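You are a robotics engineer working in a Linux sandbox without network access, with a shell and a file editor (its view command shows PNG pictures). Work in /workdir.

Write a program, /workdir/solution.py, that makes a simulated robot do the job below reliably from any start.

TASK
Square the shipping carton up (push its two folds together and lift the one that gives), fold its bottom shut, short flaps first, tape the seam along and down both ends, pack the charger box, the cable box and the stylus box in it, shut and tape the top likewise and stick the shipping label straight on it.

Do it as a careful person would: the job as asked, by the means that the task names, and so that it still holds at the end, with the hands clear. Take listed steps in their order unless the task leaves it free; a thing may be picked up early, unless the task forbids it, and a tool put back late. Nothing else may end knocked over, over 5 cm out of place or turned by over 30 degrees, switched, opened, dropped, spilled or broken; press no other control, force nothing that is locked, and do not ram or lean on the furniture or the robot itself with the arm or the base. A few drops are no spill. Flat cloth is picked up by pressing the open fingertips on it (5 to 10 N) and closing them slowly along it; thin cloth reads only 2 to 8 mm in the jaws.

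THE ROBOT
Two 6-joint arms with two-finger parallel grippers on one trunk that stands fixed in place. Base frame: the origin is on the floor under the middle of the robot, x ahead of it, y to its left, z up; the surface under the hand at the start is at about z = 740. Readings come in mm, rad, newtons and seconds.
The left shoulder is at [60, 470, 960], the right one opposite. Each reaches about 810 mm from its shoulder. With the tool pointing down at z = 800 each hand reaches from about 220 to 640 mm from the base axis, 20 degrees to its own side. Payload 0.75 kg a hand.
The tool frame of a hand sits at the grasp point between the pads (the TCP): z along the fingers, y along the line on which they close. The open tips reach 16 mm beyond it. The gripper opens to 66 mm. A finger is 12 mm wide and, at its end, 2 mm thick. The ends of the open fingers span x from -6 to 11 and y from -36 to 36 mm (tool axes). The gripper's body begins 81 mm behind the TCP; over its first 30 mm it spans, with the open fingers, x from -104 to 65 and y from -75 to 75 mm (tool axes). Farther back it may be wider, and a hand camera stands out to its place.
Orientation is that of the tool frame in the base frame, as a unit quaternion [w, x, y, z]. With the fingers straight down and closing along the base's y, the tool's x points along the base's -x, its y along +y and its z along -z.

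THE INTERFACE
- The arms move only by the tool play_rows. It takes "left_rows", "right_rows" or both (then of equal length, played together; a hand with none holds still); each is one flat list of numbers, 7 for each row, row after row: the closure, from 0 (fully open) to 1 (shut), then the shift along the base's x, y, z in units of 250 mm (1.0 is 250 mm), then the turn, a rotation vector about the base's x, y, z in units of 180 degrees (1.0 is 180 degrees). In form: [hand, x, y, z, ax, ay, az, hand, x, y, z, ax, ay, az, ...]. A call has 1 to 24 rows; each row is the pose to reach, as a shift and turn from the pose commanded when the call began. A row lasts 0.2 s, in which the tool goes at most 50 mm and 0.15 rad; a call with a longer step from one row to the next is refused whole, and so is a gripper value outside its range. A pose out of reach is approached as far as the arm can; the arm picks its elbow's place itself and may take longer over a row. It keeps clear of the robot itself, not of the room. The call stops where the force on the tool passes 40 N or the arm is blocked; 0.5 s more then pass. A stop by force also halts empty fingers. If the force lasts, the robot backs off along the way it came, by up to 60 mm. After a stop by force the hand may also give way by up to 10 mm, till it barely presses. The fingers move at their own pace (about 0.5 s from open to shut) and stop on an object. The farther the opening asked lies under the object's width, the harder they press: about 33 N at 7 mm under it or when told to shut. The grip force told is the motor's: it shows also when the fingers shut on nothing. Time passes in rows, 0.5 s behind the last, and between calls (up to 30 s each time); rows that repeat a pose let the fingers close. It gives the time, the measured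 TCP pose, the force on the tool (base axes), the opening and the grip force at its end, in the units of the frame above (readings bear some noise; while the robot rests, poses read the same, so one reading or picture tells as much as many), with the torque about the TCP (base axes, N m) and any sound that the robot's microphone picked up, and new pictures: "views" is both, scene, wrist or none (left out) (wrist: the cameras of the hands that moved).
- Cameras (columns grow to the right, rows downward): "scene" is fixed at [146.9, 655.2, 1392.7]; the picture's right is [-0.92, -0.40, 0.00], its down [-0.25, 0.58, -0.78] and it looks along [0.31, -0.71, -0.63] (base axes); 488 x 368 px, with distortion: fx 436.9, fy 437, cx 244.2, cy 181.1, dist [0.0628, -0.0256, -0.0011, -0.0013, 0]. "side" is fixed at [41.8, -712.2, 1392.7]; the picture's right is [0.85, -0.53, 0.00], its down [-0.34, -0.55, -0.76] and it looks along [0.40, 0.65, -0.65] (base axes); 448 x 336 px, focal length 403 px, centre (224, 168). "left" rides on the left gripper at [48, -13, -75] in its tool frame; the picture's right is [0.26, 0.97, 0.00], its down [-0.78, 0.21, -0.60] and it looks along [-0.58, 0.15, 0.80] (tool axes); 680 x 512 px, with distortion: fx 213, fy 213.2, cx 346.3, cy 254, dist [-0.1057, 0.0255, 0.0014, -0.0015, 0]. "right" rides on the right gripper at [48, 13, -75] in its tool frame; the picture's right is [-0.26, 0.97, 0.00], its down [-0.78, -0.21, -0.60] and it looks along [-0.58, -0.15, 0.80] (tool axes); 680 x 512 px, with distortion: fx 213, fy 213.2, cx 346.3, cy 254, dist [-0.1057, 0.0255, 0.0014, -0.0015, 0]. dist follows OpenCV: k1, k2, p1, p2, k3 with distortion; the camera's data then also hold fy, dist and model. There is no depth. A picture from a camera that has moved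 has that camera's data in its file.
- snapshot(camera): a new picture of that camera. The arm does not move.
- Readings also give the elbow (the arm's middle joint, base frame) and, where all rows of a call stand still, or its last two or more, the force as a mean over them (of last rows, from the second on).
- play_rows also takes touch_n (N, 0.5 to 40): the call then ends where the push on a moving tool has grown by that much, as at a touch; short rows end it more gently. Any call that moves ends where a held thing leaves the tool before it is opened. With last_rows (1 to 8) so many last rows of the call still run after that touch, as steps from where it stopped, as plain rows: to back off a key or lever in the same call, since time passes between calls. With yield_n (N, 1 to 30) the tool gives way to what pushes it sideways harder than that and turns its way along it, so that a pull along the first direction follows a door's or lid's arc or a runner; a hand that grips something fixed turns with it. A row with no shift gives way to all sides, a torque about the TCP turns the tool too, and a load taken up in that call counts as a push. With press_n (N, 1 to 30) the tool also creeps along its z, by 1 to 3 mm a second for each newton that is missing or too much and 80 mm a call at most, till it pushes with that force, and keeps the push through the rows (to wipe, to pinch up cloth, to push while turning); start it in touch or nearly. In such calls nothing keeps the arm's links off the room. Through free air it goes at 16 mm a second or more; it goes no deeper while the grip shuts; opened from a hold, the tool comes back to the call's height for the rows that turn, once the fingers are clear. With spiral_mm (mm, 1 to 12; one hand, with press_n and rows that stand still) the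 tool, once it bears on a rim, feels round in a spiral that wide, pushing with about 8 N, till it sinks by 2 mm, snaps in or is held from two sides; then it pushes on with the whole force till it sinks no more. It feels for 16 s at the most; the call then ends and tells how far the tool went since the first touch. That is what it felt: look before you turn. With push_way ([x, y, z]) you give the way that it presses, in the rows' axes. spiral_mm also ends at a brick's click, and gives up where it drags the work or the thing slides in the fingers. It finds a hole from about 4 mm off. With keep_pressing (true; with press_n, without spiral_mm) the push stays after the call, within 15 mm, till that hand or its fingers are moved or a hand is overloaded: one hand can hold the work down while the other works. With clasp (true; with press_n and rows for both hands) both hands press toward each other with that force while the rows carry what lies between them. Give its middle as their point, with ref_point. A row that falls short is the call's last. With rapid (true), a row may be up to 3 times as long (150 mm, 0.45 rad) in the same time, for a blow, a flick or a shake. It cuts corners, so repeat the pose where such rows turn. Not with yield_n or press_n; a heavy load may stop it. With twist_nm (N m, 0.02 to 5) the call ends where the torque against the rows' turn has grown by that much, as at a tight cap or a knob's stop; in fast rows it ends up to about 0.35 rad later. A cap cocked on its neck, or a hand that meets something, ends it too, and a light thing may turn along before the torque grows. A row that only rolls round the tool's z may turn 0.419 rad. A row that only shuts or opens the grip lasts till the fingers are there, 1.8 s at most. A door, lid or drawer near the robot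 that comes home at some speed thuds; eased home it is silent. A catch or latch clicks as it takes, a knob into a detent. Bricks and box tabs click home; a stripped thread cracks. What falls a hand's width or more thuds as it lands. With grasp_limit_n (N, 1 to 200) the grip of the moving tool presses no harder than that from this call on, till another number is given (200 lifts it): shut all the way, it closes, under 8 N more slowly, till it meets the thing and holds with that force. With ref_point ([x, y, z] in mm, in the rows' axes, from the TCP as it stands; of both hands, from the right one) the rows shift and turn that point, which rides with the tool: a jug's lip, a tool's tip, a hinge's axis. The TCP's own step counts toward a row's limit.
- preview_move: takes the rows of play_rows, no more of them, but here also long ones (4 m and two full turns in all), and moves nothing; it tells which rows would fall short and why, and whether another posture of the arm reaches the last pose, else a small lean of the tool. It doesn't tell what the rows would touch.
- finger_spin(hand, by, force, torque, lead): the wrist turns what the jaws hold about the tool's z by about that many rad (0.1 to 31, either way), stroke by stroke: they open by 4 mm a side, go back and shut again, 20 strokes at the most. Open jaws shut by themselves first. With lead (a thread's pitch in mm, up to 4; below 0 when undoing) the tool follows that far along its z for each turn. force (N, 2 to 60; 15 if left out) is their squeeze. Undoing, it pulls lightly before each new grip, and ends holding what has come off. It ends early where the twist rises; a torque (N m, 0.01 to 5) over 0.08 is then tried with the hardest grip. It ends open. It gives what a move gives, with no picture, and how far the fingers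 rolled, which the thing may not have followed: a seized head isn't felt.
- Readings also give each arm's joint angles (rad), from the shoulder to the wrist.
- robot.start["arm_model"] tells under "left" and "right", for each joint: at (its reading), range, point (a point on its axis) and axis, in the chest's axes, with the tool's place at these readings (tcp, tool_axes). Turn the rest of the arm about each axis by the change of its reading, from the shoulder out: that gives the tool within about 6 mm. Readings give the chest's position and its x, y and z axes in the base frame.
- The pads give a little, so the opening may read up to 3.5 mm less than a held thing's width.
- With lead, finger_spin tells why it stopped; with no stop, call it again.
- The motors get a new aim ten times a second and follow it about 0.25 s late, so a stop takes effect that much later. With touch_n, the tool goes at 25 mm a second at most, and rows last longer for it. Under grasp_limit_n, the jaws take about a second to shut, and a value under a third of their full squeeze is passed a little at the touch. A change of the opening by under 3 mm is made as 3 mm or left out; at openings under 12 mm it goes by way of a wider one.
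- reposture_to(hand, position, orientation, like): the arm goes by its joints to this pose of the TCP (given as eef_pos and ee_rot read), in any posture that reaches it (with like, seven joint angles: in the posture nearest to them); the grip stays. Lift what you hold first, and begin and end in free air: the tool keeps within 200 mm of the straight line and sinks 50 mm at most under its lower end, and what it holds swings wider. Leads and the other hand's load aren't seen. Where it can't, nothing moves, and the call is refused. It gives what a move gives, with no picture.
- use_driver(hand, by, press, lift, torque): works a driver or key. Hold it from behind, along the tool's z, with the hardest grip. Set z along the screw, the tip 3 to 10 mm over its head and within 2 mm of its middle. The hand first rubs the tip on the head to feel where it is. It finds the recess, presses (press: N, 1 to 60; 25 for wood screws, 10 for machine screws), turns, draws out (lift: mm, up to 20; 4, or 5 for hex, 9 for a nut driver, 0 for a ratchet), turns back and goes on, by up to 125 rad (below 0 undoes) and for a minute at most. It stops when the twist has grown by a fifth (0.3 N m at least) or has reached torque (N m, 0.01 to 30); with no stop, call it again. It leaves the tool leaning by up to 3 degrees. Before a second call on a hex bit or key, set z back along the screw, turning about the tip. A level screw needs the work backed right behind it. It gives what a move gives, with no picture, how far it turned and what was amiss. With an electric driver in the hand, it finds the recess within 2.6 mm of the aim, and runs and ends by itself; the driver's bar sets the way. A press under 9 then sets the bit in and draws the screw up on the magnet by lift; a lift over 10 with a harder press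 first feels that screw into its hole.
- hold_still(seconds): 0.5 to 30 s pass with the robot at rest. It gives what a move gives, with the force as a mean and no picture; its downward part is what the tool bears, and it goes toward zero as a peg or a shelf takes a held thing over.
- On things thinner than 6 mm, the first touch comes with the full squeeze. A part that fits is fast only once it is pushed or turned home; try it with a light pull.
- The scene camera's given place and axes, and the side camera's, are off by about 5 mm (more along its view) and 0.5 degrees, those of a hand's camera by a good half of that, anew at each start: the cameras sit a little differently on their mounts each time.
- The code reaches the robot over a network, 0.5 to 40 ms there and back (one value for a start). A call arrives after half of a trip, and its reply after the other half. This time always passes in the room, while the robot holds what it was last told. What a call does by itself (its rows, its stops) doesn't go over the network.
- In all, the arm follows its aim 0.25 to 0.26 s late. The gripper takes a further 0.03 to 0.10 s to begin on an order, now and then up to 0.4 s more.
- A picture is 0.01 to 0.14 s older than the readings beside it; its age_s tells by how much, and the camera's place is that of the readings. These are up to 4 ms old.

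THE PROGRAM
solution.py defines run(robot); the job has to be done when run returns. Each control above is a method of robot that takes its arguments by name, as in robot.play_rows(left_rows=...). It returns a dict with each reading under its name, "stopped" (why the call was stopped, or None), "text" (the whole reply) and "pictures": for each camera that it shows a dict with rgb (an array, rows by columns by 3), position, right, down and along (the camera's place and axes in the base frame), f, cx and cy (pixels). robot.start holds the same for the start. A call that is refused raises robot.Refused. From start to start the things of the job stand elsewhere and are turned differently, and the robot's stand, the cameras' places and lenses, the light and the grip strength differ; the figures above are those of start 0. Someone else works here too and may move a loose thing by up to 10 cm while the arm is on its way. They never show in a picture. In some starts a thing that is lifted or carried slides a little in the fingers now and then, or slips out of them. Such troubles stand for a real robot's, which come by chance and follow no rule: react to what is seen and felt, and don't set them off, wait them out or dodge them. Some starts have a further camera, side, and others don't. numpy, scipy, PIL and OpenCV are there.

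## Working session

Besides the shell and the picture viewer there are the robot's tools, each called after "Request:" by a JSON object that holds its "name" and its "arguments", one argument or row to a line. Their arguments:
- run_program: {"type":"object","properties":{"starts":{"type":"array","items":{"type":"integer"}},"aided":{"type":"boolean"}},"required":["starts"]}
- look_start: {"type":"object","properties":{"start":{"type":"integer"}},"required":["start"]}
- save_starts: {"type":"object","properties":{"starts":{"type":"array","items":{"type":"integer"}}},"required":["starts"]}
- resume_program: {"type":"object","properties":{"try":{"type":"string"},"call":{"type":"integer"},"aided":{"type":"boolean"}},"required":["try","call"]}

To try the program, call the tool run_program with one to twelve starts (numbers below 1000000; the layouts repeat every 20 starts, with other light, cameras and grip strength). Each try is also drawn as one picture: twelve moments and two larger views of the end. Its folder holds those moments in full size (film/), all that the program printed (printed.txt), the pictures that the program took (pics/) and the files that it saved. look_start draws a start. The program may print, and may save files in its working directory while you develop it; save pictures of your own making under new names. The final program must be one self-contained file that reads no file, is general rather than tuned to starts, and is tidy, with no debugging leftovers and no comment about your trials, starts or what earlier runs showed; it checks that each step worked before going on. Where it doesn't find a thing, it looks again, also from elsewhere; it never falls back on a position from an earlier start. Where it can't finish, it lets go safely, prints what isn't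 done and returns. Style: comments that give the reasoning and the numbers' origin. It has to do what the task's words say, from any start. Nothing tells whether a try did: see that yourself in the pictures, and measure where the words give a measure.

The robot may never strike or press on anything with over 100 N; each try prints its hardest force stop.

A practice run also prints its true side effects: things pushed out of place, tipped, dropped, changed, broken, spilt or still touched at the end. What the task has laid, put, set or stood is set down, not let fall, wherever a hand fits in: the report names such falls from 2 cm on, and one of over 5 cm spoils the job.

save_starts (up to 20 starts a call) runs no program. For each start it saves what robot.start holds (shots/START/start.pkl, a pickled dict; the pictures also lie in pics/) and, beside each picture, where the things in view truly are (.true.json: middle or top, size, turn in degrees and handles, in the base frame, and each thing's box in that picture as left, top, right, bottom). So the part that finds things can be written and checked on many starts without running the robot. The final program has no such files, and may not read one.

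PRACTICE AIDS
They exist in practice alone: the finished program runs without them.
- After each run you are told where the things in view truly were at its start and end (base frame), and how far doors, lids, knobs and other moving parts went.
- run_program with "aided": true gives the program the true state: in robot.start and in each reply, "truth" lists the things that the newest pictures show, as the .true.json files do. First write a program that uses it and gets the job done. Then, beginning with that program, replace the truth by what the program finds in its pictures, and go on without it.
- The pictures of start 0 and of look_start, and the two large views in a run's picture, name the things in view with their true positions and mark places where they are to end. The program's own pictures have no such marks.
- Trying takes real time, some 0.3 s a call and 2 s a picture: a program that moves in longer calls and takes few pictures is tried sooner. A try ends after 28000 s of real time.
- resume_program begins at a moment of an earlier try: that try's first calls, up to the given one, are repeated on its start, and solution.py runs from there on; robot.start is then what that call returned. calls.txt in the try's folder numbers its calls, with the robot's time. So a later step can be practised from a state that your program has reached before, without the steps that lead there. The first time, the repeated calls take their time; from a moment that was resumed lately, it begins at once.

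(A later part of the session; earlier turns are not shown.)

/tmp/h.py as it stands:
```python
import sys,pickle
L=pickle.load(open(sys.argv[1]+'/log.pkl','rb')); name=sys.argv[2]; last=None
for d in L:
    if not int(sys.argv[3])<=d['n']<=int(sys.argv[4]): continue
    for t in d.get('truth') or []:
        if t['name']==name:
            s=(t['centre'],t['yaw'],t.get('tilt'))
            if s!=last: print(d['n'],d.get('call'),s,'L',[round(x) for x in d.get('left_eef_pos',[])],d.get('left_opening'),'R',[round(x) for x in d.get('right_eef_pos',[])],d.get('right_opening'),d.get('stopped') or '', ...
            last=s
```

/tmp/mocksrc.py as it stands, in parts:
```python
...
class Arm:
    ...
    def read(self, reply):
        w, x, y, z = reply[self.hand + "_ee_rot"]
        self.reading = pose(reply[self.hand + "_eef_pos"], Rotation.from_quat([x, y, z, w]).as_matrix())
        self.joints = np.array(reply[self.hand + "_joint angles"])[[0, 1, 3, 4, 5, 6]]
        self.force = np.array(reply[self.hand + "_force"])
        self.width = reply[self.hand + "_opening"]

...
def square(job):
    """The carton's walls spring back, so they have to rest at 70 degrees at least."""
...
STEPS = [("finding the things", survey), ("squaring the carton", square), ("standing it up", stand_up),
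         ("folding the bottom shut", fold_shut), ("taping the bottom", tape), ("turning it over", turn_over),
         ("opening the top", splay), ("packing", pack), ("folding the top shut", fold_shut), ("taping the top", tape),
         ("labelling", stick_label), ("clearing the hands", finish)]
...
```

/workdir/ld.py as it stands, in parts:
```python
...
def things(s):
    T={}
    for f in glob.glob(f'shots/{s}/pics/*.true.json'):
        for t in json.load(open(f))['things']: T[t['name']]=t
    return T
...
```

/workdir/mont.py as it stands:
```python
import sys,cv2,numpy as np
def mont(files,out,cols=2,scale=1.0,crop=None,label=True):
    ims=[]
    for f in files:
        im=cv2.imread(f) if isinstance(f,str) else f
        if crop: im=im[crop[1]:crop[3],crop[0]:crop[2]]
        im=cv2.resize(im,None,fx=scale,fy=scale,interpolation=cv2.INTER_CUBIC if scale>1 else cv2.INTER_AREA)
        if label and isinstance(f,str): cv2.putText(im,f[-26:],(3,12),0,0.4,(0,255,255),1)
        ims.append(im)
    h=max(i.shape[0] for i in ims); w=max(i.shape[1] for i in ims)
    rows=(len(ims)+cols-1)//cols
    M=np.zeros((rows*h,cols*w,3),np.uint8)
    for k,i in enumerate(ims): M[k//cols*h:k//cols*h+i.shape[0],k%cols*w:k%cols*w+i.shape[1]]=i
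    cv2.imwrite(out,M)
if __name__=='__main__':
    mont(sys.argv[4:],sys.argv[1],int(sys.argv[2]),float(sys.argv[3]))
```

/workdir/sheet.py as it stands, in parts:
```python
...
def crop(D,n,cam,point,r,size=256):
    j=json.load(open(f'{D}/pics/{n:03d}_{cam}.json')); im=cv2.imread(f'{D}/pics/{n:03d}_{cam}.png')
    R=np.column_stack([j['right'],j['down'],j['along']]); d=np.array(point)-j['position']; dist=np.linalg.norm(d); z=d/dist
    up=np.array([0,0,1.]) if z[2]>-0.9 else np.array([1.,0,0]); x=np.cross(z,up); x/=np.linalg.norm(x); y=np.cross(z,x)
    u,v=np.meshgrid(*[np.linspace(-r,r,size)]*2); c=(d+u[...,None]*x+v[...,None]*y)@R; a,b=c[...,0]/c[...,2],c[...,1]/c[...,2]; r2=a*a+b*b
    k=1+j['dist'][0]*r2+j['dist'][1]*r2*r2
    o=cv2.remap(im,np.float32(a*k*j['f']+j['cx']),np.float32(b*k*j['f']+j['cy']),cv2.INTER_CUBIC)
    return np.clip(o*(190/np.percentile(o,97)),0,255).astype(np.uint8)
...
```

```bash
cd /workdir && cat src/80_tape.py
```

```text
# ----------------------------------------------------------------- the taping
# The gun's frame, as it lies: origin in the middle of its outline, x toward the roller, z up.

ROLLER, HANDLE = vec(142, -50, 0), vec(-73, -17.5, 0)
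GUN_BALLS = np.array([(38, 10, 0, 60), (143, -47, -12, 14), (143, -47, 12, 14), (100, -20, 0, 30),
                      (-140, -17, 0, 20), (-110, -17, 0, 20), (-80, -17, 0, 20)], float)
TOP, END = RIM[FAR] + BOARD / 2, LONG / 2 + BOARD
# The gun can turn about the line between the fingertips. The arm reaches the whole track with the gun
# upright and the fingers leaning 40 to 60 degrees from it.
LEAN = 50
OVERLAP = 20        # mm beyond the seam's middle at which a strip begins


def raised(gun, elevation, lean, roll=0, grip=HANDLE):
    """The tool at the handle of a gun that is raised about its roller's end."""
    return gun @ tipped(at(turn(EY, elevation, (150, 0, -29)), grip), 0, 90 - lean, roll, CONTACT)


def lean_of(hold):
    return np.degrees(np.arctan2(hold[0, 0], hold[2, 0]))


def leaning(lean):
    """The gun in the tool's frame."""
    return inv(raised(np.eye(4), 90, lean)) @ turn(EY, 90, (150, 0, -29))


def set_hold(job, hold):
    job.hold = hold
    job.rig.arms["right"].load = np.c_[at(hold, GUN_BALLS[:, :3]), GUN_BALLS[:, 3]]


def hanging_place(job):
    return vec(job.site[0, 3] - 10, -520, TABLE + 310)


def lifting_runs(job):
    """Down to the handle and up about the roller's end, so that a gun that slips falls back to its place.
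    One that lies on its back is taken with the hand turned round, which comes to the same hold once it hangs."""
    roll = 180 * (job.gun[2, 2] < 0)
    gun = job.gun @ turn(EX, roll, HANDLE)
    runs = [[moved(raised(gun, elevation, lean * elevation, roll), z * EZ)
             for elevation, z in ((0, 90), (0, 28), (0, 0), (20, 0), (40, 0), (60, 0), (60, 100))] for lean in (0.4, 0.1)]
    # Where a fall has left it pointing out of reach, the handle is drawn up toward the shoulder and the roller trails.
    hold = runs[0][2]
    return runs + [runs[0][:3] + [moved(hold, 80 * EZ), pose(hanging_place(job), hold[:3, :3])]]


def gun_astray(job):
    return "gun" not in job.rig.things or np.any(np.array(gap(job.gun, job.gun_place)) > (25, 0.25))


def take_gun(job):
    """Grip the handle from above and lift it; the gun turns in the fingers till it hangs."""
    rig, skip, fallen = job.rig, ("gun", "table"), gun_astray(job)
    if fallen:
        seek_gun(job)
    for _ in range(5):
        if abs(job.gun[2, 2]) < 0.5:
            topple(job, "gun", at(job.gun, (38, 10, 0)) + 35 * EZ, -job.gun[:3, 2])
            seek_gun(job)
            continue
        rig.grip({"right": 66 if fallen else 50}, grasp_limit_n=FIRM)
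        runs = lifting_runs(job)
        k = rig.approach("right", runs[:2] if rig.best("right", runs[:2], skip)[2] > -5 else runs, skip, -5)
        if sight_gun(job):
            # The second look comes at the last moment, with the fingertips just over the handle.
            rig.move({"right": lifting_runs(job)[k][1]})
            rig.settle("right")
            if sight_gun(job):
                break
        if not fallen:
            # Someone else has moved it, so that is its place now.
            job.gun_place = job.gun
    else:
        raise Failed("the tape gun does not lie still")
    run = lifting_runs(job)[k]
    rig.move({"right": run[2]}, 60)
    rig.settle("right")
    rig.grip({"right": 0})
    del rig.things["gun"]
    set_hold(job, leaning(0))
    rig.move({"right": run[3:]})
    hang(job)


def hang(job):
    """Tilt the hand and ease the grip by stages, so that the gun sinks toward plumb without swinging through.
    At 10 N it stops some 10 degrees short; at 7 N it would slide."""
    rig, wanted = job.rig, LEAN - 8 * job.carton.turned
    tilt = wanted + 7
    for _ in range(6):
        tool = tipped(hanging_place(job), 0, 90 - tilt, 0, CONTACT)
        rig.travel("right", rig.arms["right"].solve(tool, False))
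        for limit in (22, 15, 10.5, FIRM):
            rig.grip({"right": 0}, rest=2, grasp_limit_n=limit)
        set_hold(job, leaning(tilt - 10))
        sight_hold(job)
        lack = wanted - lean_of(job.hold)
        if abs(lack) < 10:
            return
        tilt = np.clip(tilt + 0.7 * lack, 20, 80)
    raise Failed("the tape gun does not hang right")


def return_gun(job):
    """The roller's end touches down first, and the table turns the gun in the fingers. From 83 degrees on it would
    tip over backward, so it comes down at 66, and the hand keeps its lean till the touch is sure."""
    rig, lean = job.rig, min(lean_of(job.hold) + 24, 78)
    grip = HANDLE + EX * (at(inv(job.hold), CONTACT) - HANDLE)
    run = [raised(job.gun_place, *step, 0, grip)
           for step in ((66, lean), (54, lean), (42, 48), (28, 28), (15, 12), (5, 3), (0, 0))]
    run.insert(0, moved(run[0], 50 * EZ))
    rig.move({"right": [tipped((job.site[0, 3] + 10, -500, TABLE + 330), 0, 90 - LEAN, 0, CONTACT), run[0]]})
    rig.settle("right")
    rig.move({"right": run[1:]}, 70)
    rig.grip({"right": 50})
    rig.arms["right"].load = NO_LOAD
    job.put_gun(job.gun_place)
    rig.move({"right": moved(run[-1], 90 * EZ)})
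    sight_gun(job)


def tidy_gun(job):
    if gun_astray(job):
        take_gun(job)
        return_gun(job)
    if gun_astray(job):
        raise Failed("the tape gun is not at its place")


def track(job, y, z, tilt):
    """The tool pose that has the roller's axle over the seam at y, z above the top; the tape trails to the left.
    At tilt 0 the gun is upright; more leans its handle to the right."""
    return (job.carton.frame @ shift(0, y, TOP + z) @ turn(EX, tilt) @ pose(rot=np.column_stack([-EZ, EY, EX]))
            @ pose(-ROLLER) @ inv(job.hold))


def roller_at(job):
    return at(inv(job.carton.frame) @ job.rig.arms["right"].tool @ job.hold, ROLLER) - TOP * EZ


def heard(job, sound):
    return sound in (job.rig.reply.get("heard") or "")


def roll(job, steps, speed=45):
    """Go through (y, z, tilt) steps; True if tape was heard coming off the roll."""
    job.rig.move({"right": [track(job, *step) for step in steps]}, speed)
    watch_gun(job, steps[-1])
    return heard(job, "rip")


def steer(job, y, z, tilt):
    """Bring the roller, free of the carton, to a place: the gun has play in the fingers and the tape pulls.
    Gives what has to be added to the command."""
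    extra = np.zeros(3)
    for _ in range(4):
        job.rig.move({"right": moved(track(job, y, z, tilt), job.carton.frame[:3, :3] @ extra)}, 80)
        sight_hold(job)
        watch_gun(job, ('steer', y, z, tilt))
        lack = vec(0, y, z) - roller_at(job)
        if np.abs(lack).max() < 4:
            break
        extra += job.carton.frame[:3, :3].T @ (job.rig.arms["right"].goal[:3, 3] - job.rig.arms["right"].tool[:3, 3]) - extra
    return extra


def hold_flaps(job):
    """The left hand's open fingertips press both long flaps shut, near the left end."""
    rig = job.rig
    runs = [[job.carton.frame @ tipped((0, 80, TOP + z), -90, dip, roll_) for z in (75, 0)]
            for dip in (40, 45) for roll_ in (0, 180)]
    rig.grip({"left": 66})
    shut = runs[rig.approach("left", runs, ("carton", "flaps"))][1]
    # The wrist is soft: 22 mm of overlap make about 10 N.
    rig.move({"left": moved(shut, -22 * EZ)}, 60)
    job.carton.flaps[UPPER_FLAPS, [NEAR, FAR]] = 90
    job.set_carton(job.carton)


def along_top(job, start, tilt):
    """The tape's drag keeps the roller some 30 mm behind the hand, so the last stretch goes by sight."""
    roll(job, np.linspace((start, -4, tilt), (-END + 4, -4, 10), 4)[1:])
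    sight_hold(job)
    roll(job, [(-END - 2, -4, 10)])


def down_right_end(job):
    right = job.rig.arms["right"]
    roll(job, [(-END - 10, 18, 15), *np.linspace((-END - 24, 14, 25), (-END - 26, 4, 78), 7)], 80)
    _, dy, dz = steer(job, -END - 21, -4, 78)
    # The gun's play gives first. The tape takes hold once the wall keeps the hand itself back by some 5 mm.
    for depth in (2, 6, 10, 14):
        roll(job, [(-END + depth + dy, -4 + dz, 78)])
        if (right.goal - right.tool)[:3, 3] @ job.carton.frame[:3, 1] > 5:
            break
    roll(job, [(-END + depth + 2 + dy, -50 + dz, 78)])
    # The tape parts when the gun is tipped and drawn away.
    for away in (130, 170, 210):
        roll(job, [(-END - away, -45, 40)], 70)
        if heard(job, "snap"):
            break
    roll(job, [(-END - 110, 60, 20)], 100)


def lay_strip(job):
    """One strip from beyond the middle to the right end and down it, while the left hand holds flaps and carton."""
    park(job.rig, "left")
    take_gun(job)
    # The gun hides much, so the earlier sighting may have to do.
    with contextlib.suppress(Failed):
        sight_carton(job, ["left"])
    hold_flaps(job)
    roll(job, [(-END - 60, 90, 25), (OVERLAP, 45, 36)], 120)
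    steer(job, OVERLAP, 30, 36)
    roll(job, [(OVERLAP, -4, 36)])
    along_top(job, OVERLAP, 36)
    down_right_end(job)
    job.carton.taped, job.carton.flaps[UPPER_FLAPS] = True, 90
    let_go(job)
    return_gun(job)


def spinning_runs(way, side, hand):
    """Runs in which a shut fingertip pushes a wall, off its middle, while the carton turns through these frames.
    The left hand can't follow its corner to the far side, so its tip slides to the wall's middle on the way."""
    lever, steps = np.sign(yaw_of(inv(way[0]) @ way[-1])) * (SPAN[side] / 2 - 16), []
    for frame, out, up in [(way[0], 14, 50), (way[0], 14, 0), *((f, 0, 0) for f in way), (way[-1], 14, 0), (way[-1], 14, 50)]:
        wall = Carton(frame).wall(side)
        # Along the robot's x the hands stand steeper, to keep clear of its platform and of the leaflet.
        across = np.clip(wrap(yaw_of(wall) + 90 * SIDE[hand]) / 90, 0, 1)
        heading, dip = (-85 + 43 * across, 42 + 13 * across) if hand == "left" else (90 + 50 * across, 60 + 26 * across)
        y = 15 + (lever - 15) * across if hand == "left" and lever < 0 else lever
        steps.append((at(wall, (BOARD / 2 + 2 + out, y, RIM[side] - 14 + up)), heading, dip))
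    return [[tipped(*step, roll_, (2, 0, 14)) for step in steps] for roll_ in (0, 90, -90, 180)]


def spin_by(job, angle):
    """Turn the shut carton with a fingertip of each hand, on opposite walls. The tips slide, so they can shift it only
    square to these walls; but that direction turns with it, and so its middle is steered back to the site as well."""
    rig, carton = job.rig, job.carton
    facing = [yaw_of(carton.wall(side)) % 360 for side in range(4)]
    side = np.argmin(np.abs(np.subtract(facing, 165 if angle < 0 else 100)))
    # The left hand's wall may come to face left, but not away from the robot.
    angle = max(angle, 95 - facing[side]) if angle < 0 else angle
    yaws = np.linspace(0, angle, 10)
    normals = np.array([(carton.wall(side) @ turn(EZ, yaw))[:3, 0] for yaw in yaws]) * np.sqrt(abs(angle) / 90)
    gain = np.linalg.solve(normals.T @ normals + np.eye(3), (job.site - carton.frame)[:3, 3] * (1, 1, 0))
    shifts = np.cumsum(normals * (normals @ gain)[:, None], 0)
    way = [moved(carton.frame @ turn(EZ, yaw), d - shifts[0]) for yaw, d in zip(yaws, shifts)]
    rig.grip({"left": 0, "right": 0})
    runs = {hand: spinning_runs(way, (side + 2 * k) % 4, hand) for k, hand in enumerate(HANDS)}
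    runs = {hand: options[rig.approach(hand, options, ("carton", "flaps", "arm"))] for hand, options in runs.items()}
    rig.move({hand: run[1] for hand, run in runs.items()})
    rig.settle(*HANDS)
    job.expect(carton.moved_to(way[-1]))
    rig.move({hand: run[2:-2] for hand, run in runs.items()}, 60); cs(job.carton,'spun',job.carton.turned)
    rig.move({hand: run[-2:] for hand, run in runs.items()})


def tape(job):
    """The arm can press the roller only on the right end wall. So two strips are laid, which overlap in the middle,
    and the carton is turned round between them. This goes on till the pictures show no gap."""
    for _ in range(12):
        gaps = tape_gaps(job, sight_carton(job)); print('   gaps', gaps)
        carton = job.carton
        if len(gaps) and gaps.min() > 0 and abs(yaw_of(inv(job.site) @ carton.frame)) < 30:
            carton.frame, carton.flaps, gaps = carton.frame @ turn(EZ, 180), np.roll(carton.flaps, 2, 1), -gaps
        # The hands reach round it clockwise only, and a few degrees back.
        lack = wrap(yaw_of(inv(carton.frame) @ job.site) + 150) - 150
        if carton.taped and abs(lack) > 7:
            if "gun" in job.rig.things and clearance(np.c_[carton.frame[None, :3, 3], 145], job.rig.things["gun"]) < 0:
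                tidy_gun(job)
            spin_by(job, lack)
        elif len(gaps):
            lay_strip(job)
        else:
            # The work can go on even if a gun that has fallen can't be put back.
            return work_at(job, "putting the tape gun back", tidy_gun, 3)
    raise Failed("the tape has gaps")
```

```bash
cd /workdir && cat > strip.py <<'E'
"strip.py OUT RUN n... : left/right views of the carton at these left-picture numbers"
import sys; src=open('/workdir/sheet.py').read(); exec(src[:src.index('rows=[]')])
D=sys.argv[2]; N=list(map(int,sys.argv[3:]))
cv2.imwrite(sys.argv[1],np.vstack([np.hstack([crop(D,n+k,c,(390,-212,850),170,200) for n in N]) for k,c in enumerate(('left','right'))]))
E
python3 strip.py v/a.png runs/115_start317 411 451 526 604 678 753 827; python3 mont.py v/b.png 3 0.62 runs/115_start311/pics/118_right.png runs/115_start311/pics/124_right.png runs/115_start311/pics/134_right.png
```

```text
(no output)
```

View /workdir/v/a.png

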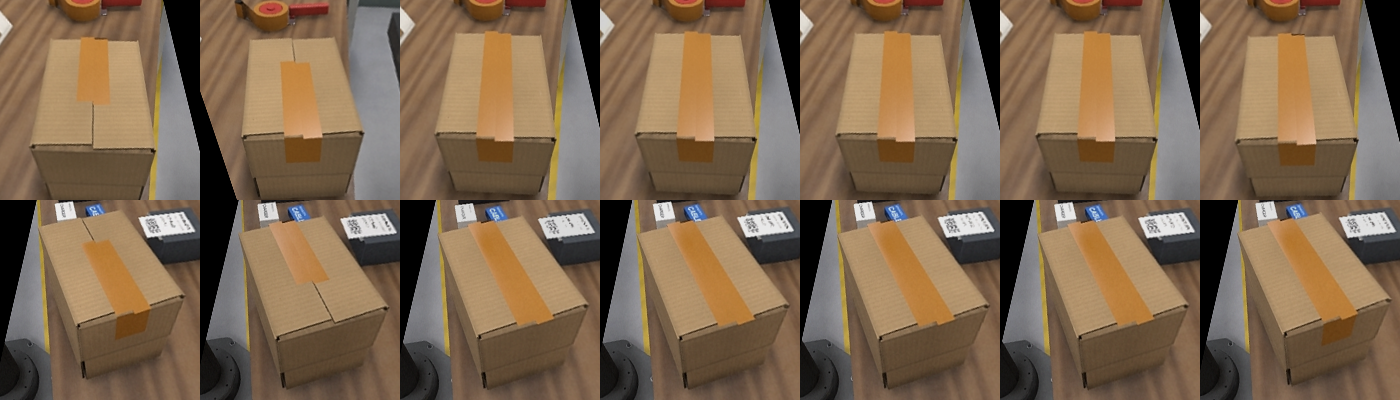

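View /workdir/v/b.png

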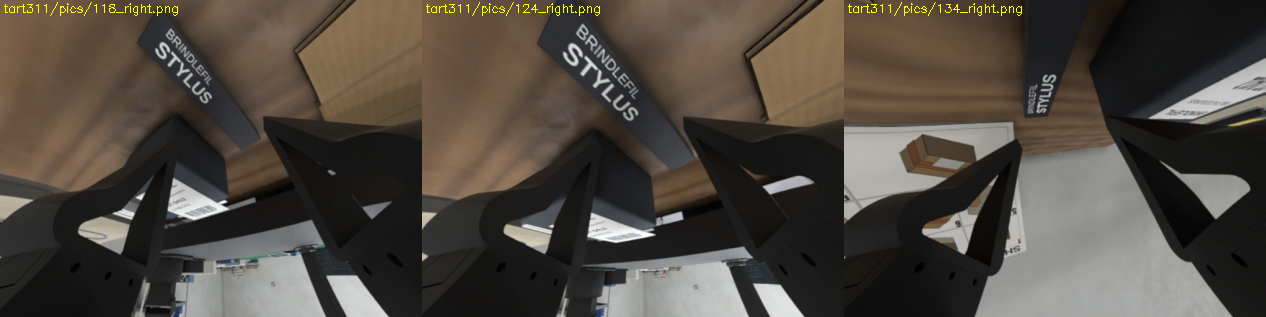

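```bash
cd /workdir && cat > exp/short11.py <<'E'

_main=main
def main(g,S):
    global STEPS
    def sq(job):
        square(job)
        if job.label[0,3]<380: raise SystemExit
    STEPS[1]=(STEPS[1][0],sq)
    try: _main(g,S)
    except SystemExit: pass
E
MORE=exp/short11.py ./go 5; python3 - <<'E'
from ld import *
print(things(11)['label feeder'],things(11)['shipping label'])
E
```

```text
{'name': 'label feeder', 'centre': [361.0, 89.0, 777.0], 'size': [120.0, 118.0, 75.0], 'yaw': -89.0, 'tilt': 0, 'foot_top_z': [740.0, 815.0], 'box': [318, 161, 410, 249]} {'name': 'shipping label', 'centre': [335.0, 88.0, 815.0], 'size': [76.0, 114.0, 0.0], 'yaw': -89.0, 'tilt': 0, 'foot_top_z': [814.0, 816.0], 'box': [334, 150, 406, 234]}
```

Request:
{"name": "run_program", "arguments": {
  "starts": [317,311,331],
  "aided": true
}}

```text
start 317: the program ran to its end; ended at 878 s after 497 calls; force stops 0; side effects: none; picture: runs/116_start317/film.png
truly, at the start (base frame, mm): charger box middle [454.0, -111.0, 758.0], turned -21.0 degrees; shipping carton inside top [430.0, -275.0, 818.0], turned -90.0 degrees; cable box middle [446.0, 138.0, 752.0], turned -80.0 degrees; stylus box middle [415.0, 30.0, 751.0], turned 174.0 degrees; shipping label middle [585.0, -5.0, 815.0], turned -90.0 degrees; shipping carton back bottom flap middle [386.0, -425.0, 751.0], turned to 0.0 degrees (shut 90.0, open 0.0); shipping carton back wall middle [475.0, -425.0, 751.0], turned to 178.0 degrees (shut 90.0, open 0.0); shipping carton right bottom flap middle [390.0, -460.0, 744.0], turned to -0.0 degrees (shut 90.0, open 0.0); shipping carton right wall middle [475.0, -460.0, 744.0], turned to 2.0 degrees (shut 90.0, open 0.0); shipping carton front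 bottom flap middle [386.0, -275.0, 742.0], turned to 0.0 degrees (shut 90.0, open 0.0); shipping carton left bottom flap middle [390.0, -240.0, 748.0], turned to 0.0 degrees (shut 90.0, open 0.0); shipping carton back top flap middle [564.0, -425.0, 751.0], turned to 0.0 degrees (shut 90.0, open 0.0); shipping carton left wall middle [475.0, -240.0, 748.0], turned to 2.0 degrees (shut 90.0, open 0.0); shipping carton right top flap middle [560.0, -460.0, 744.0], turned to -0.0 degrees (shut 90.0, open 0.0); shipping carton front top flap middle [564.0, -275.0, 742.0], turned to 0.0 degrees (shut 90.0, open 0.0); shipping carton left top flap middle [560.0, -240.0, 748.0], turned to 0.0 degrees (shut 90.0, open 0.0)
truly, at the end (base frame, mm): shipping carton middle [468.0, -194.0, 866.0], turned 103.0 degrees; charger box middle [358.0, 153.0, 758.0], turned -90.0 degrees; shipping carton inside top [394.0, -212.0, 911.0], turned 103.0 degrees; cable box middle [446.0, 138.0, 752.0], turned -80.0 degrees; stylus box middle [421.0, 262.0, 751.0], turned 180.0 degrees; shipping label middle [585.0, -5.0, 815.0], turned -90.0 degrees; shipping carton right bottom flap middle [374.0, -137.0, 911.0], turned to 93.6 degrees (shut 90.0, open 0.0); shipping carton right wall middle [367.0, -100.0, 866.0], turned to 87.4 degrees (shut 90.0, open 0.0); shipping carton left bottom flap middle [412.0, -280.0, 910.0], turned to 95.3 degrees (shut 90.0, open 0.0); shipping carton left wall middle [419.0, -318.0, 866.0], turned to 87.4 degrees (shut 90.0, open 0.0); shipping carton front bottom flap middle [431.0, -203.0, 917.0], turned to 90.4 degrees (shut 90.0, open 0.0); shipping carton back bottom flap middle [355.0, -214.0, 917.0], turned to 90.4 degrees (shut 90.0, open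 0.0); shipping carton back wall middle [318.0, -223.0, 866.0], turned to 92.6 degrees (shut 90.0, open 0.0); shipping carton right top flap middle [367.0, -100.0, 782.0], turned to -0.0 degrees (shut 90.0, open 0.0); shipping carton left top flap middle [419.0, -318.0, 782.0], turned to 0.0 degrees (shut 90.0, open 0.0); label feeder middle [611.0, -5.0, 777.0], turned -90.0 degrees
truly, parts that move: shipping carton back bottom flap turns from 90 (shut) to 0 (open) degrees: 0 at the start, -1.9 to 90.4 on the way, 90.4 at the end; shipping carton back wall turns from 90 (shut) to 0 (open) degrees: 178 at the start, 45 to 178 on the way, 92.6 at the end; shipping carton right bottom flap turns from 90 (shut) to 0 (open) degrees: -0 at the start, -0 to 154.5 on the way, 93.6 at the end; shipping carton right wall turns from 90 (shut) to 0 (open) degrees: 2 at the start, 2 to 135 on the way, 87.4 at the end; shipping carton front bottom flap turns from 90 (shut) to 0 (open) degrees: 0 at the start, 0 to 90.5 on the way, 90.4 at the end; shipping carton left bottom flap turns from 90 (shut) to 0 (open) degrees: 0 at the start, 0 to 157.4 on the way, 95.3 at the end; shipping carton back top flap turns from 90 (shut) to 0 (open) degrees: 0 at the start, -0.7 to 5.6 on the way, 0.5 at the end; shipping carton left wall turns from 90 (shut) to 0 (open) degrees: 2 at the start, 2 to 135 on the way, 87.4 at the end

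start 311: the program ran to its end; ended at 399 s after 209 calls; force stops 0; side effects: none; picture: runs/116_start311/film.png
truly, at the start (base frame, mm): shipping carton middle [299.0, -242.0, 742.0], turned -78.0 degrees; charger box middle [264.0, -54.0, 758.0], turned 162.0 degrees; shipping carton inside top [256.0, -251.0, 818.0], turned -78.0 degrees; cable box middle [262.0, 247.0, 752.0], turned 175.0 degrees; stylus box middle [412.0, -20.0, 751.0], turned -176.0 degrees; shipping label middle [335.0, 88.0, 815.0], turned -89.0 degrees; label feeder middle [361.0, 89.0, 777.0], turned -89.0 degrees; shipping carton back wall middle [330.0, -388.0, 751.0], turned to 178.0 degrees (shut 90.0, open 0.0); shipping carton back bottom flap middle [243.0, -406.0, 751.0], turned to 0.0 degrees (shut 90.0, open 0.0); shipping carton back top flap middle [417.0, -371.0, 751.0], turned to 0.0 degrees (shut 90.0, open 0.0); shipping carton left wall middle [292.0, -207.0, 748.0], turned to 2.0 degrees (shut 90.0, open 0.0); shipping carton front bottom flap middle [212.0, -259.0, 742.0], turned to 0.0 degrees (shut 90.0, open 0.0); shipping carton front top flap middle [387.0, -224.0, 742.0], turned to 0.0 degrees (shut 90.0, open 0.0); shipping carton left bottom flap middle [209.0, -224.0, 748.0], turned to 0.0 degrees (shut 90.0, open 0.0); shipping carton left top flap middle [376.0, -190.0, 748.0], turned to 0.0 degrees (shut 90.0, open 0.0); shipping carton right bottom flap middle [253.0, -440.0, 744.0], turned to -0.0 degrees (shut 90.0, open 0.0)
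truly, at the end (base frame, mm): shipping carton middle [347.0, -257.0, 742.0], turned -88.0 degrees; charger box middle [325.0, 318.0, 758.0], turned -180.0 degrees; shipping carton inside top [302.0, -258.0, 818.0], turned -88.0 degrees; cable box middle [262.0, 247.0, 752.0], turned 175.0 degrees; stylus box middle [410.0, 264.0, 751.0], turned -135.0 degrees; shipping label middle [335.0, 88.0, 815.0], turned -90.0 degrees; shipping carton right wall middle [351.0, -379.0, 818.0], turned to 81.7 degrees (shut 90.0, open 0.0); shipping carton right bottom flap middle [267.0, -382.0, 817.0], turned to -0.0 degrees (shut 90.0, open 0.0); shipping carton back wall middle [347.0, -278.0, 894.0], turned to 98.3 degrees (shut 90.0, open 0.0); shipping carton back bottom flap middle [259.0, -282.0, 894.0], turned to 0.0 degrees (shut 90.0, open 0.0); shipping carton left wall middle [342.0, -156.0, 818.0], turned to 81.7 degrees (shut 90.0, open 0.0); shipping carton right top flap middle [436.0, -376.0, 817.0], turned to -0.0 degrees (shut 90.0, open 0.0); shipping carton left bottom flap middle [258.0, -159.0, 818.0], turned to 0.0 degrees (shut 90.0, open 0.0); shipping carton back top flap middle [436.0, -274.0, 894.0], turned to 0.0 degrees (shut 90.0, open 0.0); shipping carton left top flap middle [427.0, -152.0, 818.0], turned to 0.3 degrees (shut 90.0, open 0.0); label feeder middle [361.0, 88.0, 777.0], turned -90.0 degrees
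truly, parts that move: shipping carton back wall turns from 90 (shut) to 0 (open) degrees: 178 at the start, 45 to 178 on the way, 98.3 at the end; shipping carton back bottom flap turns from 90 (shut) to 0 (open) degrees: 0 at the start, 0 to 0 on the way, 0 at the end; shipping carton back top flap turns from 90 (shut) to 0 (open) degrees: 0 at the start, 0 to 0 on the way, 0 at the end; shipping carton left wall turns from 90 (shut) to 0 (open) degrees: 2 at the start, 2 to 135 on the way, 81.7 at the end; shipping carton front bottom flap turns from 90 (shut) to 0 (open) degrees: 0 at the start, 0 to 0.1 on the way, 0.1 at the end; shipping carton front top flap turns from 90 (shut) to 0 (open) degrees: 0 at the start, 0 to 0 on the way, 0 at the end; shipping carton left bottom flap turns from 90 (shut) to 0 (open) degrees: 0 at the start, 0 to 0 on the way, 0 at the end; shipping carton left top flap turns from 90 (shut) to 0 (open) degrees: 0 at the start, 0 to 0.4 on the way, 0.3 at the end

start 331: the program ran to its end; ended at 311 s after 154 calls; force stops 0; side effects: none; picture: runs/116_start331/film.png
truly, at the start (base frame, mm): shipping carton middle [300.0, -242.0, 742.0], turned -78.0 degrees; charger box middle [264.0, -54.0, 758.0], turned 162.0 degrees; shipping carton inside top [256.0, -251.0, 818.0], turned -78.0 degrees; cable box middle [262.0, 247.0, 752.0], turned 175.0 degrees; stylus box middle [412.0, -20.0, 751.0], turned -176.0 degrees; shipping label middle [335.0, 88.0, 815.0], turned -89.0 degrees; label feeder middle [361.0, 89.0, 777.0], turned -89.0 degrees; shipping carton back top flap middle [417.0, -371.0, 751.0], turned to 0.0 degrees (shut 90.0, open 0.0); shipping carton back wall middle [330.0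, -388.0, 751.0], turned to 178.0 degrees (shut 90.0, open 0.0); shipping carton back bottom flap middle [243.0, -406.0, 751.0], turned to 0.0 degrees (shut 90.0, open 0.0); shipping carton front top flap middle [387.0, -224.0, 742.0], turned to 0.0 degrees (shut 90.0, open 0.0); leaflet middle [622.0, -259.0, 873.0], turned -92.0 degrees; shipping carton left top flap middle [376.0, -190.0, 748.0], turned to 0.0 degrees (shut 90.0, open 0.0); shipping carton left wall middle [292.0, -207.0, 748.0], turned to 2.0 degrees (shut 90.0, open 0.0); shipping carton front bottom flap middle [213.0, -259.0, 742.0], turned to 0.0 degrees (shut 90.0, open 0.0); shipping carton left bottom flap middle [209.0, -224.0, 748.0], turned to 0.0 degrees (shut 90.0, open 0.0)
truly, at the end (base frame, mm): shipping carton middle [338.0, -261.0, 742.0], turned -88.0 degrees; charger box middle [348.0, 320.0, 758.0], turned 180.0 degrees; cable box middle [262.0, 247.0, 752.0], turned 175.0 degrees; stylus box middle [412.0, -20.0, 751.0], turned -176.0 degrees; shipping label middle [335.0, 88.0, 815.0], turned -89.0 degrees; shipping carton right wall middle [343.0, -380.0, 818.0], turned to 84.9 degrees (shut 90.0, open 0.0); shipping carton right bottom flap middle [258.0, -383.0, 818.0], turned to -0.0 degrees (shut 90.0, open 0.0); shipping carton back wall middle [339.0, -275.0, 895.0], turned to 95.1 degrees (shut 90.0, open 0.0); shipping carton left wall middle [334.0, -156.0, 819.0], turned to 84.9 degrees (shut 90.0, open 0.0); shipping carton back bottom flap middle [250.0, -278.0, 895.0], turned to 0.0 degrees (shut 90.0, open 0.0); shipping carton left bottom flap middle [249.0, -160.0, 819.0], turned to 0.0 degrees (shut 90.0, open 0.0); shipping carton right top flap middle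 [428.0, -376.0, 818.0], turned to -0.0 degrees (shut 90.0, open 0.0); shipping carton left top flap middle [419.0, -153.0, 819.0], turned to 0.3 degrees (shut 90.0, open 0.0); shipping carton back top flap middle [428.0, -271.0, 895.0], turned to 0.0 degrees (shut 90.0, open 0.0); label feeder middle [361.0, 89.0, 777.0], turned -89.0 degrees; red tape gun middle [486.0, -602.0, 769.0], turned 17.0 degrees
truly, parts that move: shipping carton back top flap turns from 90 (shut) to 0 (open) degrees: 0 at the start, 0 to 0 on the way, 0 at the end; shipping carton back wall turns from 90 (shut) to 0 (open) degrees: 178 at the start, 45 to 178 on the way, 95.1 at the end; shipping carton back bottom flap turns from 90 (shut) to 0 (open) degrees: 0 at the start, 0 to 0 on the way, 0 at the end; shipping carton front top flap turns from 90 (shut) to 0 (open) degrees: 0 at the start, 0 to 0 on the way, 0 at the end; shipping carton left top flap turns from 90 (shut) to 0 (open) degrees: 0 at the start, 0 to 0.3 on the way, 0.3 at the end; shipping carton left wall turns from 90 (shut) to 0 (open) degrees: 2 at the start, 2 to 135 on the way, 84.9 at the end; shipping carton front bottom flap turns from 90 (shut) to 0 (open) degrees: 0 at the start, 0 to 0.2 on the way, 0.2 at the end; shipping carton left bottom flap turns from 90 (shut) to 0 (open) degrees: 0 at the start, 0 to 0 on the way, 0 at the end
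```

```bash
cd /workdir; for s in 311 331; do sed -n '/== 1/,$p' runs/116_start$s/out.txt | cut -c1-200 | head -28; done; sed -n '/== 4/,$p' runs/116_start317/out.txt | grep -v "share\|sight_\|approach" | cut -c1-170 | head -60
```

```text
== 1 squaring the carton
site [ 385. -212.] flat [ 307.4 -316.3] 11.46233371413033 place [ 340. -330.] 0.0 2.0619418688557793
   carry left charger box (0, -1) 0 merits 15 15 [320. 320.]
   charger box share 0.91
#72 sight_box err 5 3 -0.1 (80, 52, 36)
   charger box share 0.74
#77 sight_box err 5 2 0.1 (80, 52, 36)
   carry right stylus box (10, -1) -25 merits 8 14 [260. -20.]
   stylus box share 0.69
#94 sight_box err 6 1 -0.0 (160, 32, 22)
  #95 SLID stylus box [412.0, -20.0, 751.0] -176.0 -> [334.0, -48.0, 751.0] -177.0 since 94
   stylus box share 0.21
#99 sight_box err -73 -22 1.0 (160, 32, 22)
   stylus box share 0.41
#121 find_box err 4 2 2.4 (160, 32, 22)
   carry left stylus box (-10, 1) 0 merits 11 14 [400. 260.]
   stylus box share 0.79
#124 sight_box err 11 2 0.3 (160, 32, 22)
   stylus box share 0.76
#129 sight_box err 11 1 0.2 (160, 32, 22)
   flat share 0.88
#146 sight_flat err -7 0 -0.4
   flat [ 307.6 -316.7] 11.6
   approach right 0 of 1 gap 46 [ 0.9  0.6  1.5 -0.1  1.   1. ]
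  #150 SLID shipping carton [299.0, -242.0, 742.0] -78.0 -> [313.0, -259.0, 742.0] -88.0 since 149
   flat share 0.88
#155 sight_flat err -7 -2 -0.1
   flat [ 308.3 -335.8] 1.9
== 1 squaring the carton
site [ 385. -212.] flat [ 307.6 -315. ] 11.571582934287866 place [ 340. -330.] 0.0 4.587674388352834
   carry left charger box (0, -1) 0 merits 15 15 [340. 320.]
   charger box share 0.91
#72 sight_box err 6 2 -0.0 (80, 52, 36)
   charger box share 0.62
#76 sight_box err 5 1 0.2 (80, 52, 36)
   flat share 0.90
#93 sight_flat err -7 2 -0.4
   flat [ 308.3 -314.5] 11.6
   approach right 0 of 1 gap 46 [ 0.9  0.6  1.5 -0.1  1.   1. ]
  #99 SLID shipping carton [300.0, -242.0, 742.0] -78.0 -> [317.0, -259.0, 742.0] -90.0 since 98
   flat share 0.91
#104 sight_flat err -7 0 -0.0
   flat [ 309.7 -333.9] -0.0
   approach right 0 of 4 gap 51 [ 0.5  0.1  2.3 -0.   0.7  2.1]
  #114 SLID shipping carton [317.0, -259.0, 742.0] -90.0 -> [335.0, -256.0, 742.0] -88.0 since 113
   flat share 0.91
#121 sight_flat err -7 0 0.4
   flat [ 334.9 -331.7] 2.4
   approach left 11 of 16 gap 9 [ 1.2  0.8  1.3  2.7 -0.3 -1. ]
   approach right 0 of 2 gap 39 [-0.4  0.2  2.2  0.5  1.  -0.7]
   ready [  -1.1 -201.9    9.4]
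#131  l[ 325 -127  752] e[ 1 -5  6] F[-2  9  9] w0 r[ 345 -512  779] e[-1  0  0] F[10 -4 -7] w66 C [ 339 -257  742] y-88 t0 wall 2,2? b:0,0?,0,0 t:0,0?,0,0
   pushed [   3.5 -190.3   13.9] up 0.0 apart 371.8 inward 12
#134  l[ 330 -139  752] e[5 0 6] F[-8 27 15] w0 r[ 349 -499  783] e[  4 -15   2] F[ 10 -23  -6] w66 C [ 341 -263  742] y-87 t0 wall 3,2? b:0,0?,0,0 t:0,0?,0,0
   lifted [   0.5 -177.6   65.6] apart 364.9 inward 5
#136 23 l[ 331 -139  752] e[6 1 6] F[-4 20 12] w0 r[ 346 -490  837] e[ 1 -8  2] F[ 0 -5 -6] w66 C [ 341 -263  742] y-88 t0 wall 24,2? b:0,0?,0,0 t:0,0?,0,0
== 4 taping the bottom
   gaps [-165 -155 -145 -135 -125 -115 -105  -95  -85  -75  -65  -55  -45  -35  -25  -15   -5    5   15   25   35   45   55   65   75   85   95  105  115  125  135  145  
#347 (20, 45, 36) roller [ 3. 15. 36.] phi 35 lean -0 play -1 e [ 6. -2. -6.] C [ 398. -218.] 8 
#349 ('steer', 20, 30, 36) roller [ 1. 16. 20.] phi 35 lean -1 play -1 e [ 5. -1. -7.] C [ 398. -218.] 8 
#351 ('steer', 20, 30, 36) roller [-2. 17. 26.] phi 35 lean -0 play -0 e [ 4. -1. -9.] C [ 398. -218.] 8 
#353 ('steer', 20, 30, 36) roller [-2. 18. 29.] phi 35 lean -0 play -0 e [ 3. -1. -7.] C [ 398. -218.] 8 
#355 ('steer', 20, 30, 36) roller [ 2. 20. 31.] phi 35 lean 0 play -0 e [ 3.  0. -4.] C [ 398. -218.] 8 
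#356 (20, -4, 36) roller [ 9. 36. 11.] phi 40 lean 1 play 2 e [5. 0. 6.] C [ 398. -218.] 8 rip
#357 (-109, -4, 10) roller [  6. -78.  11.] phi 17 lean 1 play 4 e [ 1.  4. 12.] C [ 398. -218.] 8 rip, rip
#359 (-115, -4, 10) roller [  8. -98.  11.] phi 13 lean 1 play 5 e [ 1.  3. 15.] C [ 398. -218.] 8 rip
#361 (-139, 4, 78) roller [   1. -146.  -17.] phi 73 lean -0 play -1 e [ 2.  1. -2.] C [ 398. -218.] 8 
#363 ('steer', -134, -4, 78) roller [   1. -140.  -26.] phi 73 lean -0 play -1 e [ 1.  2. -3.] C [ 398. -218.] 8 
#365 ('steer', -134, -4, 78) roller [  -0. -136.   -8.] phi 77 lean 0 play -1 e [ 0.  1. -5.] C [ 398. -218.] 8 
#367 ('steer', -134, -4, 78) roller [   2. -135.   -2.] phi 78 lean 0 play -0 e [ 2.  0. -4.] C [ 398. -218.] 8 
#369 ('steer', -134, -4, 78) roller [ -17. -134.    3.] phi 79 lean -4 play -0 e [ 1.  1. -2.] C [ 398. -218.] 8 
#370 (-112, -1, 78) roller [  -4. -124.    0.] phi 78 lean 4 play -1 e [ 2. -7.  1.] C [ 403. -212.] 11 rip
#371 (-110, -47, 78) roller [  -7. -125.  -58.] phi 75 lean 4 play -2 e [ 3. -3.  0.] C [ 404. -210.] 11 rip
#372 (-243, -45, 40) roller [ -22. -256.  -53.] phi 38 lean 1 play -3 e [ 2.  1. -5.] C [ 404. -210.] 11 snap
#373 (-223, 60, 20) roller [ -19. -237.   54.] phi 19 lean 1 play -2 e [ 3. -2. -6.] C [ 404. -210.] 11 
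   gaps [ 45  55  65  75  85  95 105 115 125 135 145 155 165]
#395 spun l e[1 1 1] F[-9 12  2] r e[0 1 0] F[11  2 -1] C [ 395 -212  866] [  0   0 -87] skew -3 [[90, 95, 90, 94], [0, 0, 1, 0]] mf9
   gaps [-165 -155 -145 -135 -125 -115 -105  -95  -85  -75  -65  -55  -45  135  145  155  165]
#415 spun l e[1 0 3] F[-11  16   2] r e[ 1 -1  0] F[11  1  0] C [ 389 -214  866] [   0    0 -169] skew -3 [[90, 95, 90, 94], [0, 0, 0, 0]] mf9
   gaps [-165 -155 -145 -135 -125 -115 -105  -95  -85  -75  -65  -55  -45]
#456 (20, 45, 36) roller [  4. -17.  37.] phi -35 lean 1 play -0 e [ 1. -2. -6.] C [ 389. -214.] -169 
#458 ('steer', 20, 30, 36) roller [  4. -18.  21.] phi -35 lean 1 play -0 e [ 1. -1. -7.] C [ 389. -214.] -169 
#460 ('steer', 20, 30, 36) roller [  5. -19.  26.] phi -36 lean 1 play 0 e [  1.  -1. -10.] C [ 389. -214.] -169 
#462 ('steer', 20, 30, 36) roller [  5. -20.  31.] phi -36 lean 1 play 0 e [ 0. -1. -7.] C [ 389. -214.] -169 
#463 (20, -4, 36) roller [ -4. -34.  12.] phi -40 lean -0 play 2 e [ 3. -1.  7.] C [ 389. -214.] -169 rip
#464 (-109, -4, 10) roller [-5. 69. 11.] phi -19 lean -1 play 6 e [ 0.  4. 10.] C [ 389. -214.] -169 rip, rip, rip
#466 (-115, -4, 10) roller [-5. 94. 11.] phi -15 lean -1 play 7 e [ 0.  3. 14.] C [ 389. -214.] -169 rip
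#468 (-139, 4, 78) roller [  2. 149. -23.] phi -71 lean 1 play -1 e [-0.  0. -3.] C [ 389. -214.] -169 
#470 ('steer', -134, -4, 78) roller [  0. 145. -33.] phi -71 lean 1 play -1 e [ 0.  0. -3.] C [ 389. -214.] -169 
#472 ('steer', -134, -4, 78) roller [  1. 136.  -5.] phi -78 lean 1 play -1 e [ 0.  0. -2.] C [ 389. -214.] -169 
#474 ('steer', -134, -4, 78) roller [ 37. 138.   8.] phi -81 lean 11 play -1 e [ 0.  0. -3.] C [ 389. -214.] -169 
#476 ('steer', -134, -4, 78) roller [  1. 134.  -3.] phi -79 lean 0 play -0 e [-0. -0. -5.] C [ 389. -214.] -169 
#477 (-111, -1, 78) roller [  1. 126. -19.] phi -77 lean -0 play -3 e [-0. -6. -3.] C [ 389. -211.] -169 rip
#478 (-109, -47, 78) roller [ 10. 125. -63.] phi -74 lean -3 play -4 e [ 0. -4. -1.] C [ 393. -209.] -166 rip
#479 (-243, -45, 40) roller [ 19. 259. -56.] phi -38 lean -1 play -4 e [ 1. -1. -6.] C [ 393. -209.] -166 snap
#480 (-223, 60, 20) roller [ 19. 241.  51.] phi -18 lean 0 play -3 e [ 2. -4. -7.] C [ 393. -209.] -166 
   gaps []
   cpu 12 t 878 saved at 496
```

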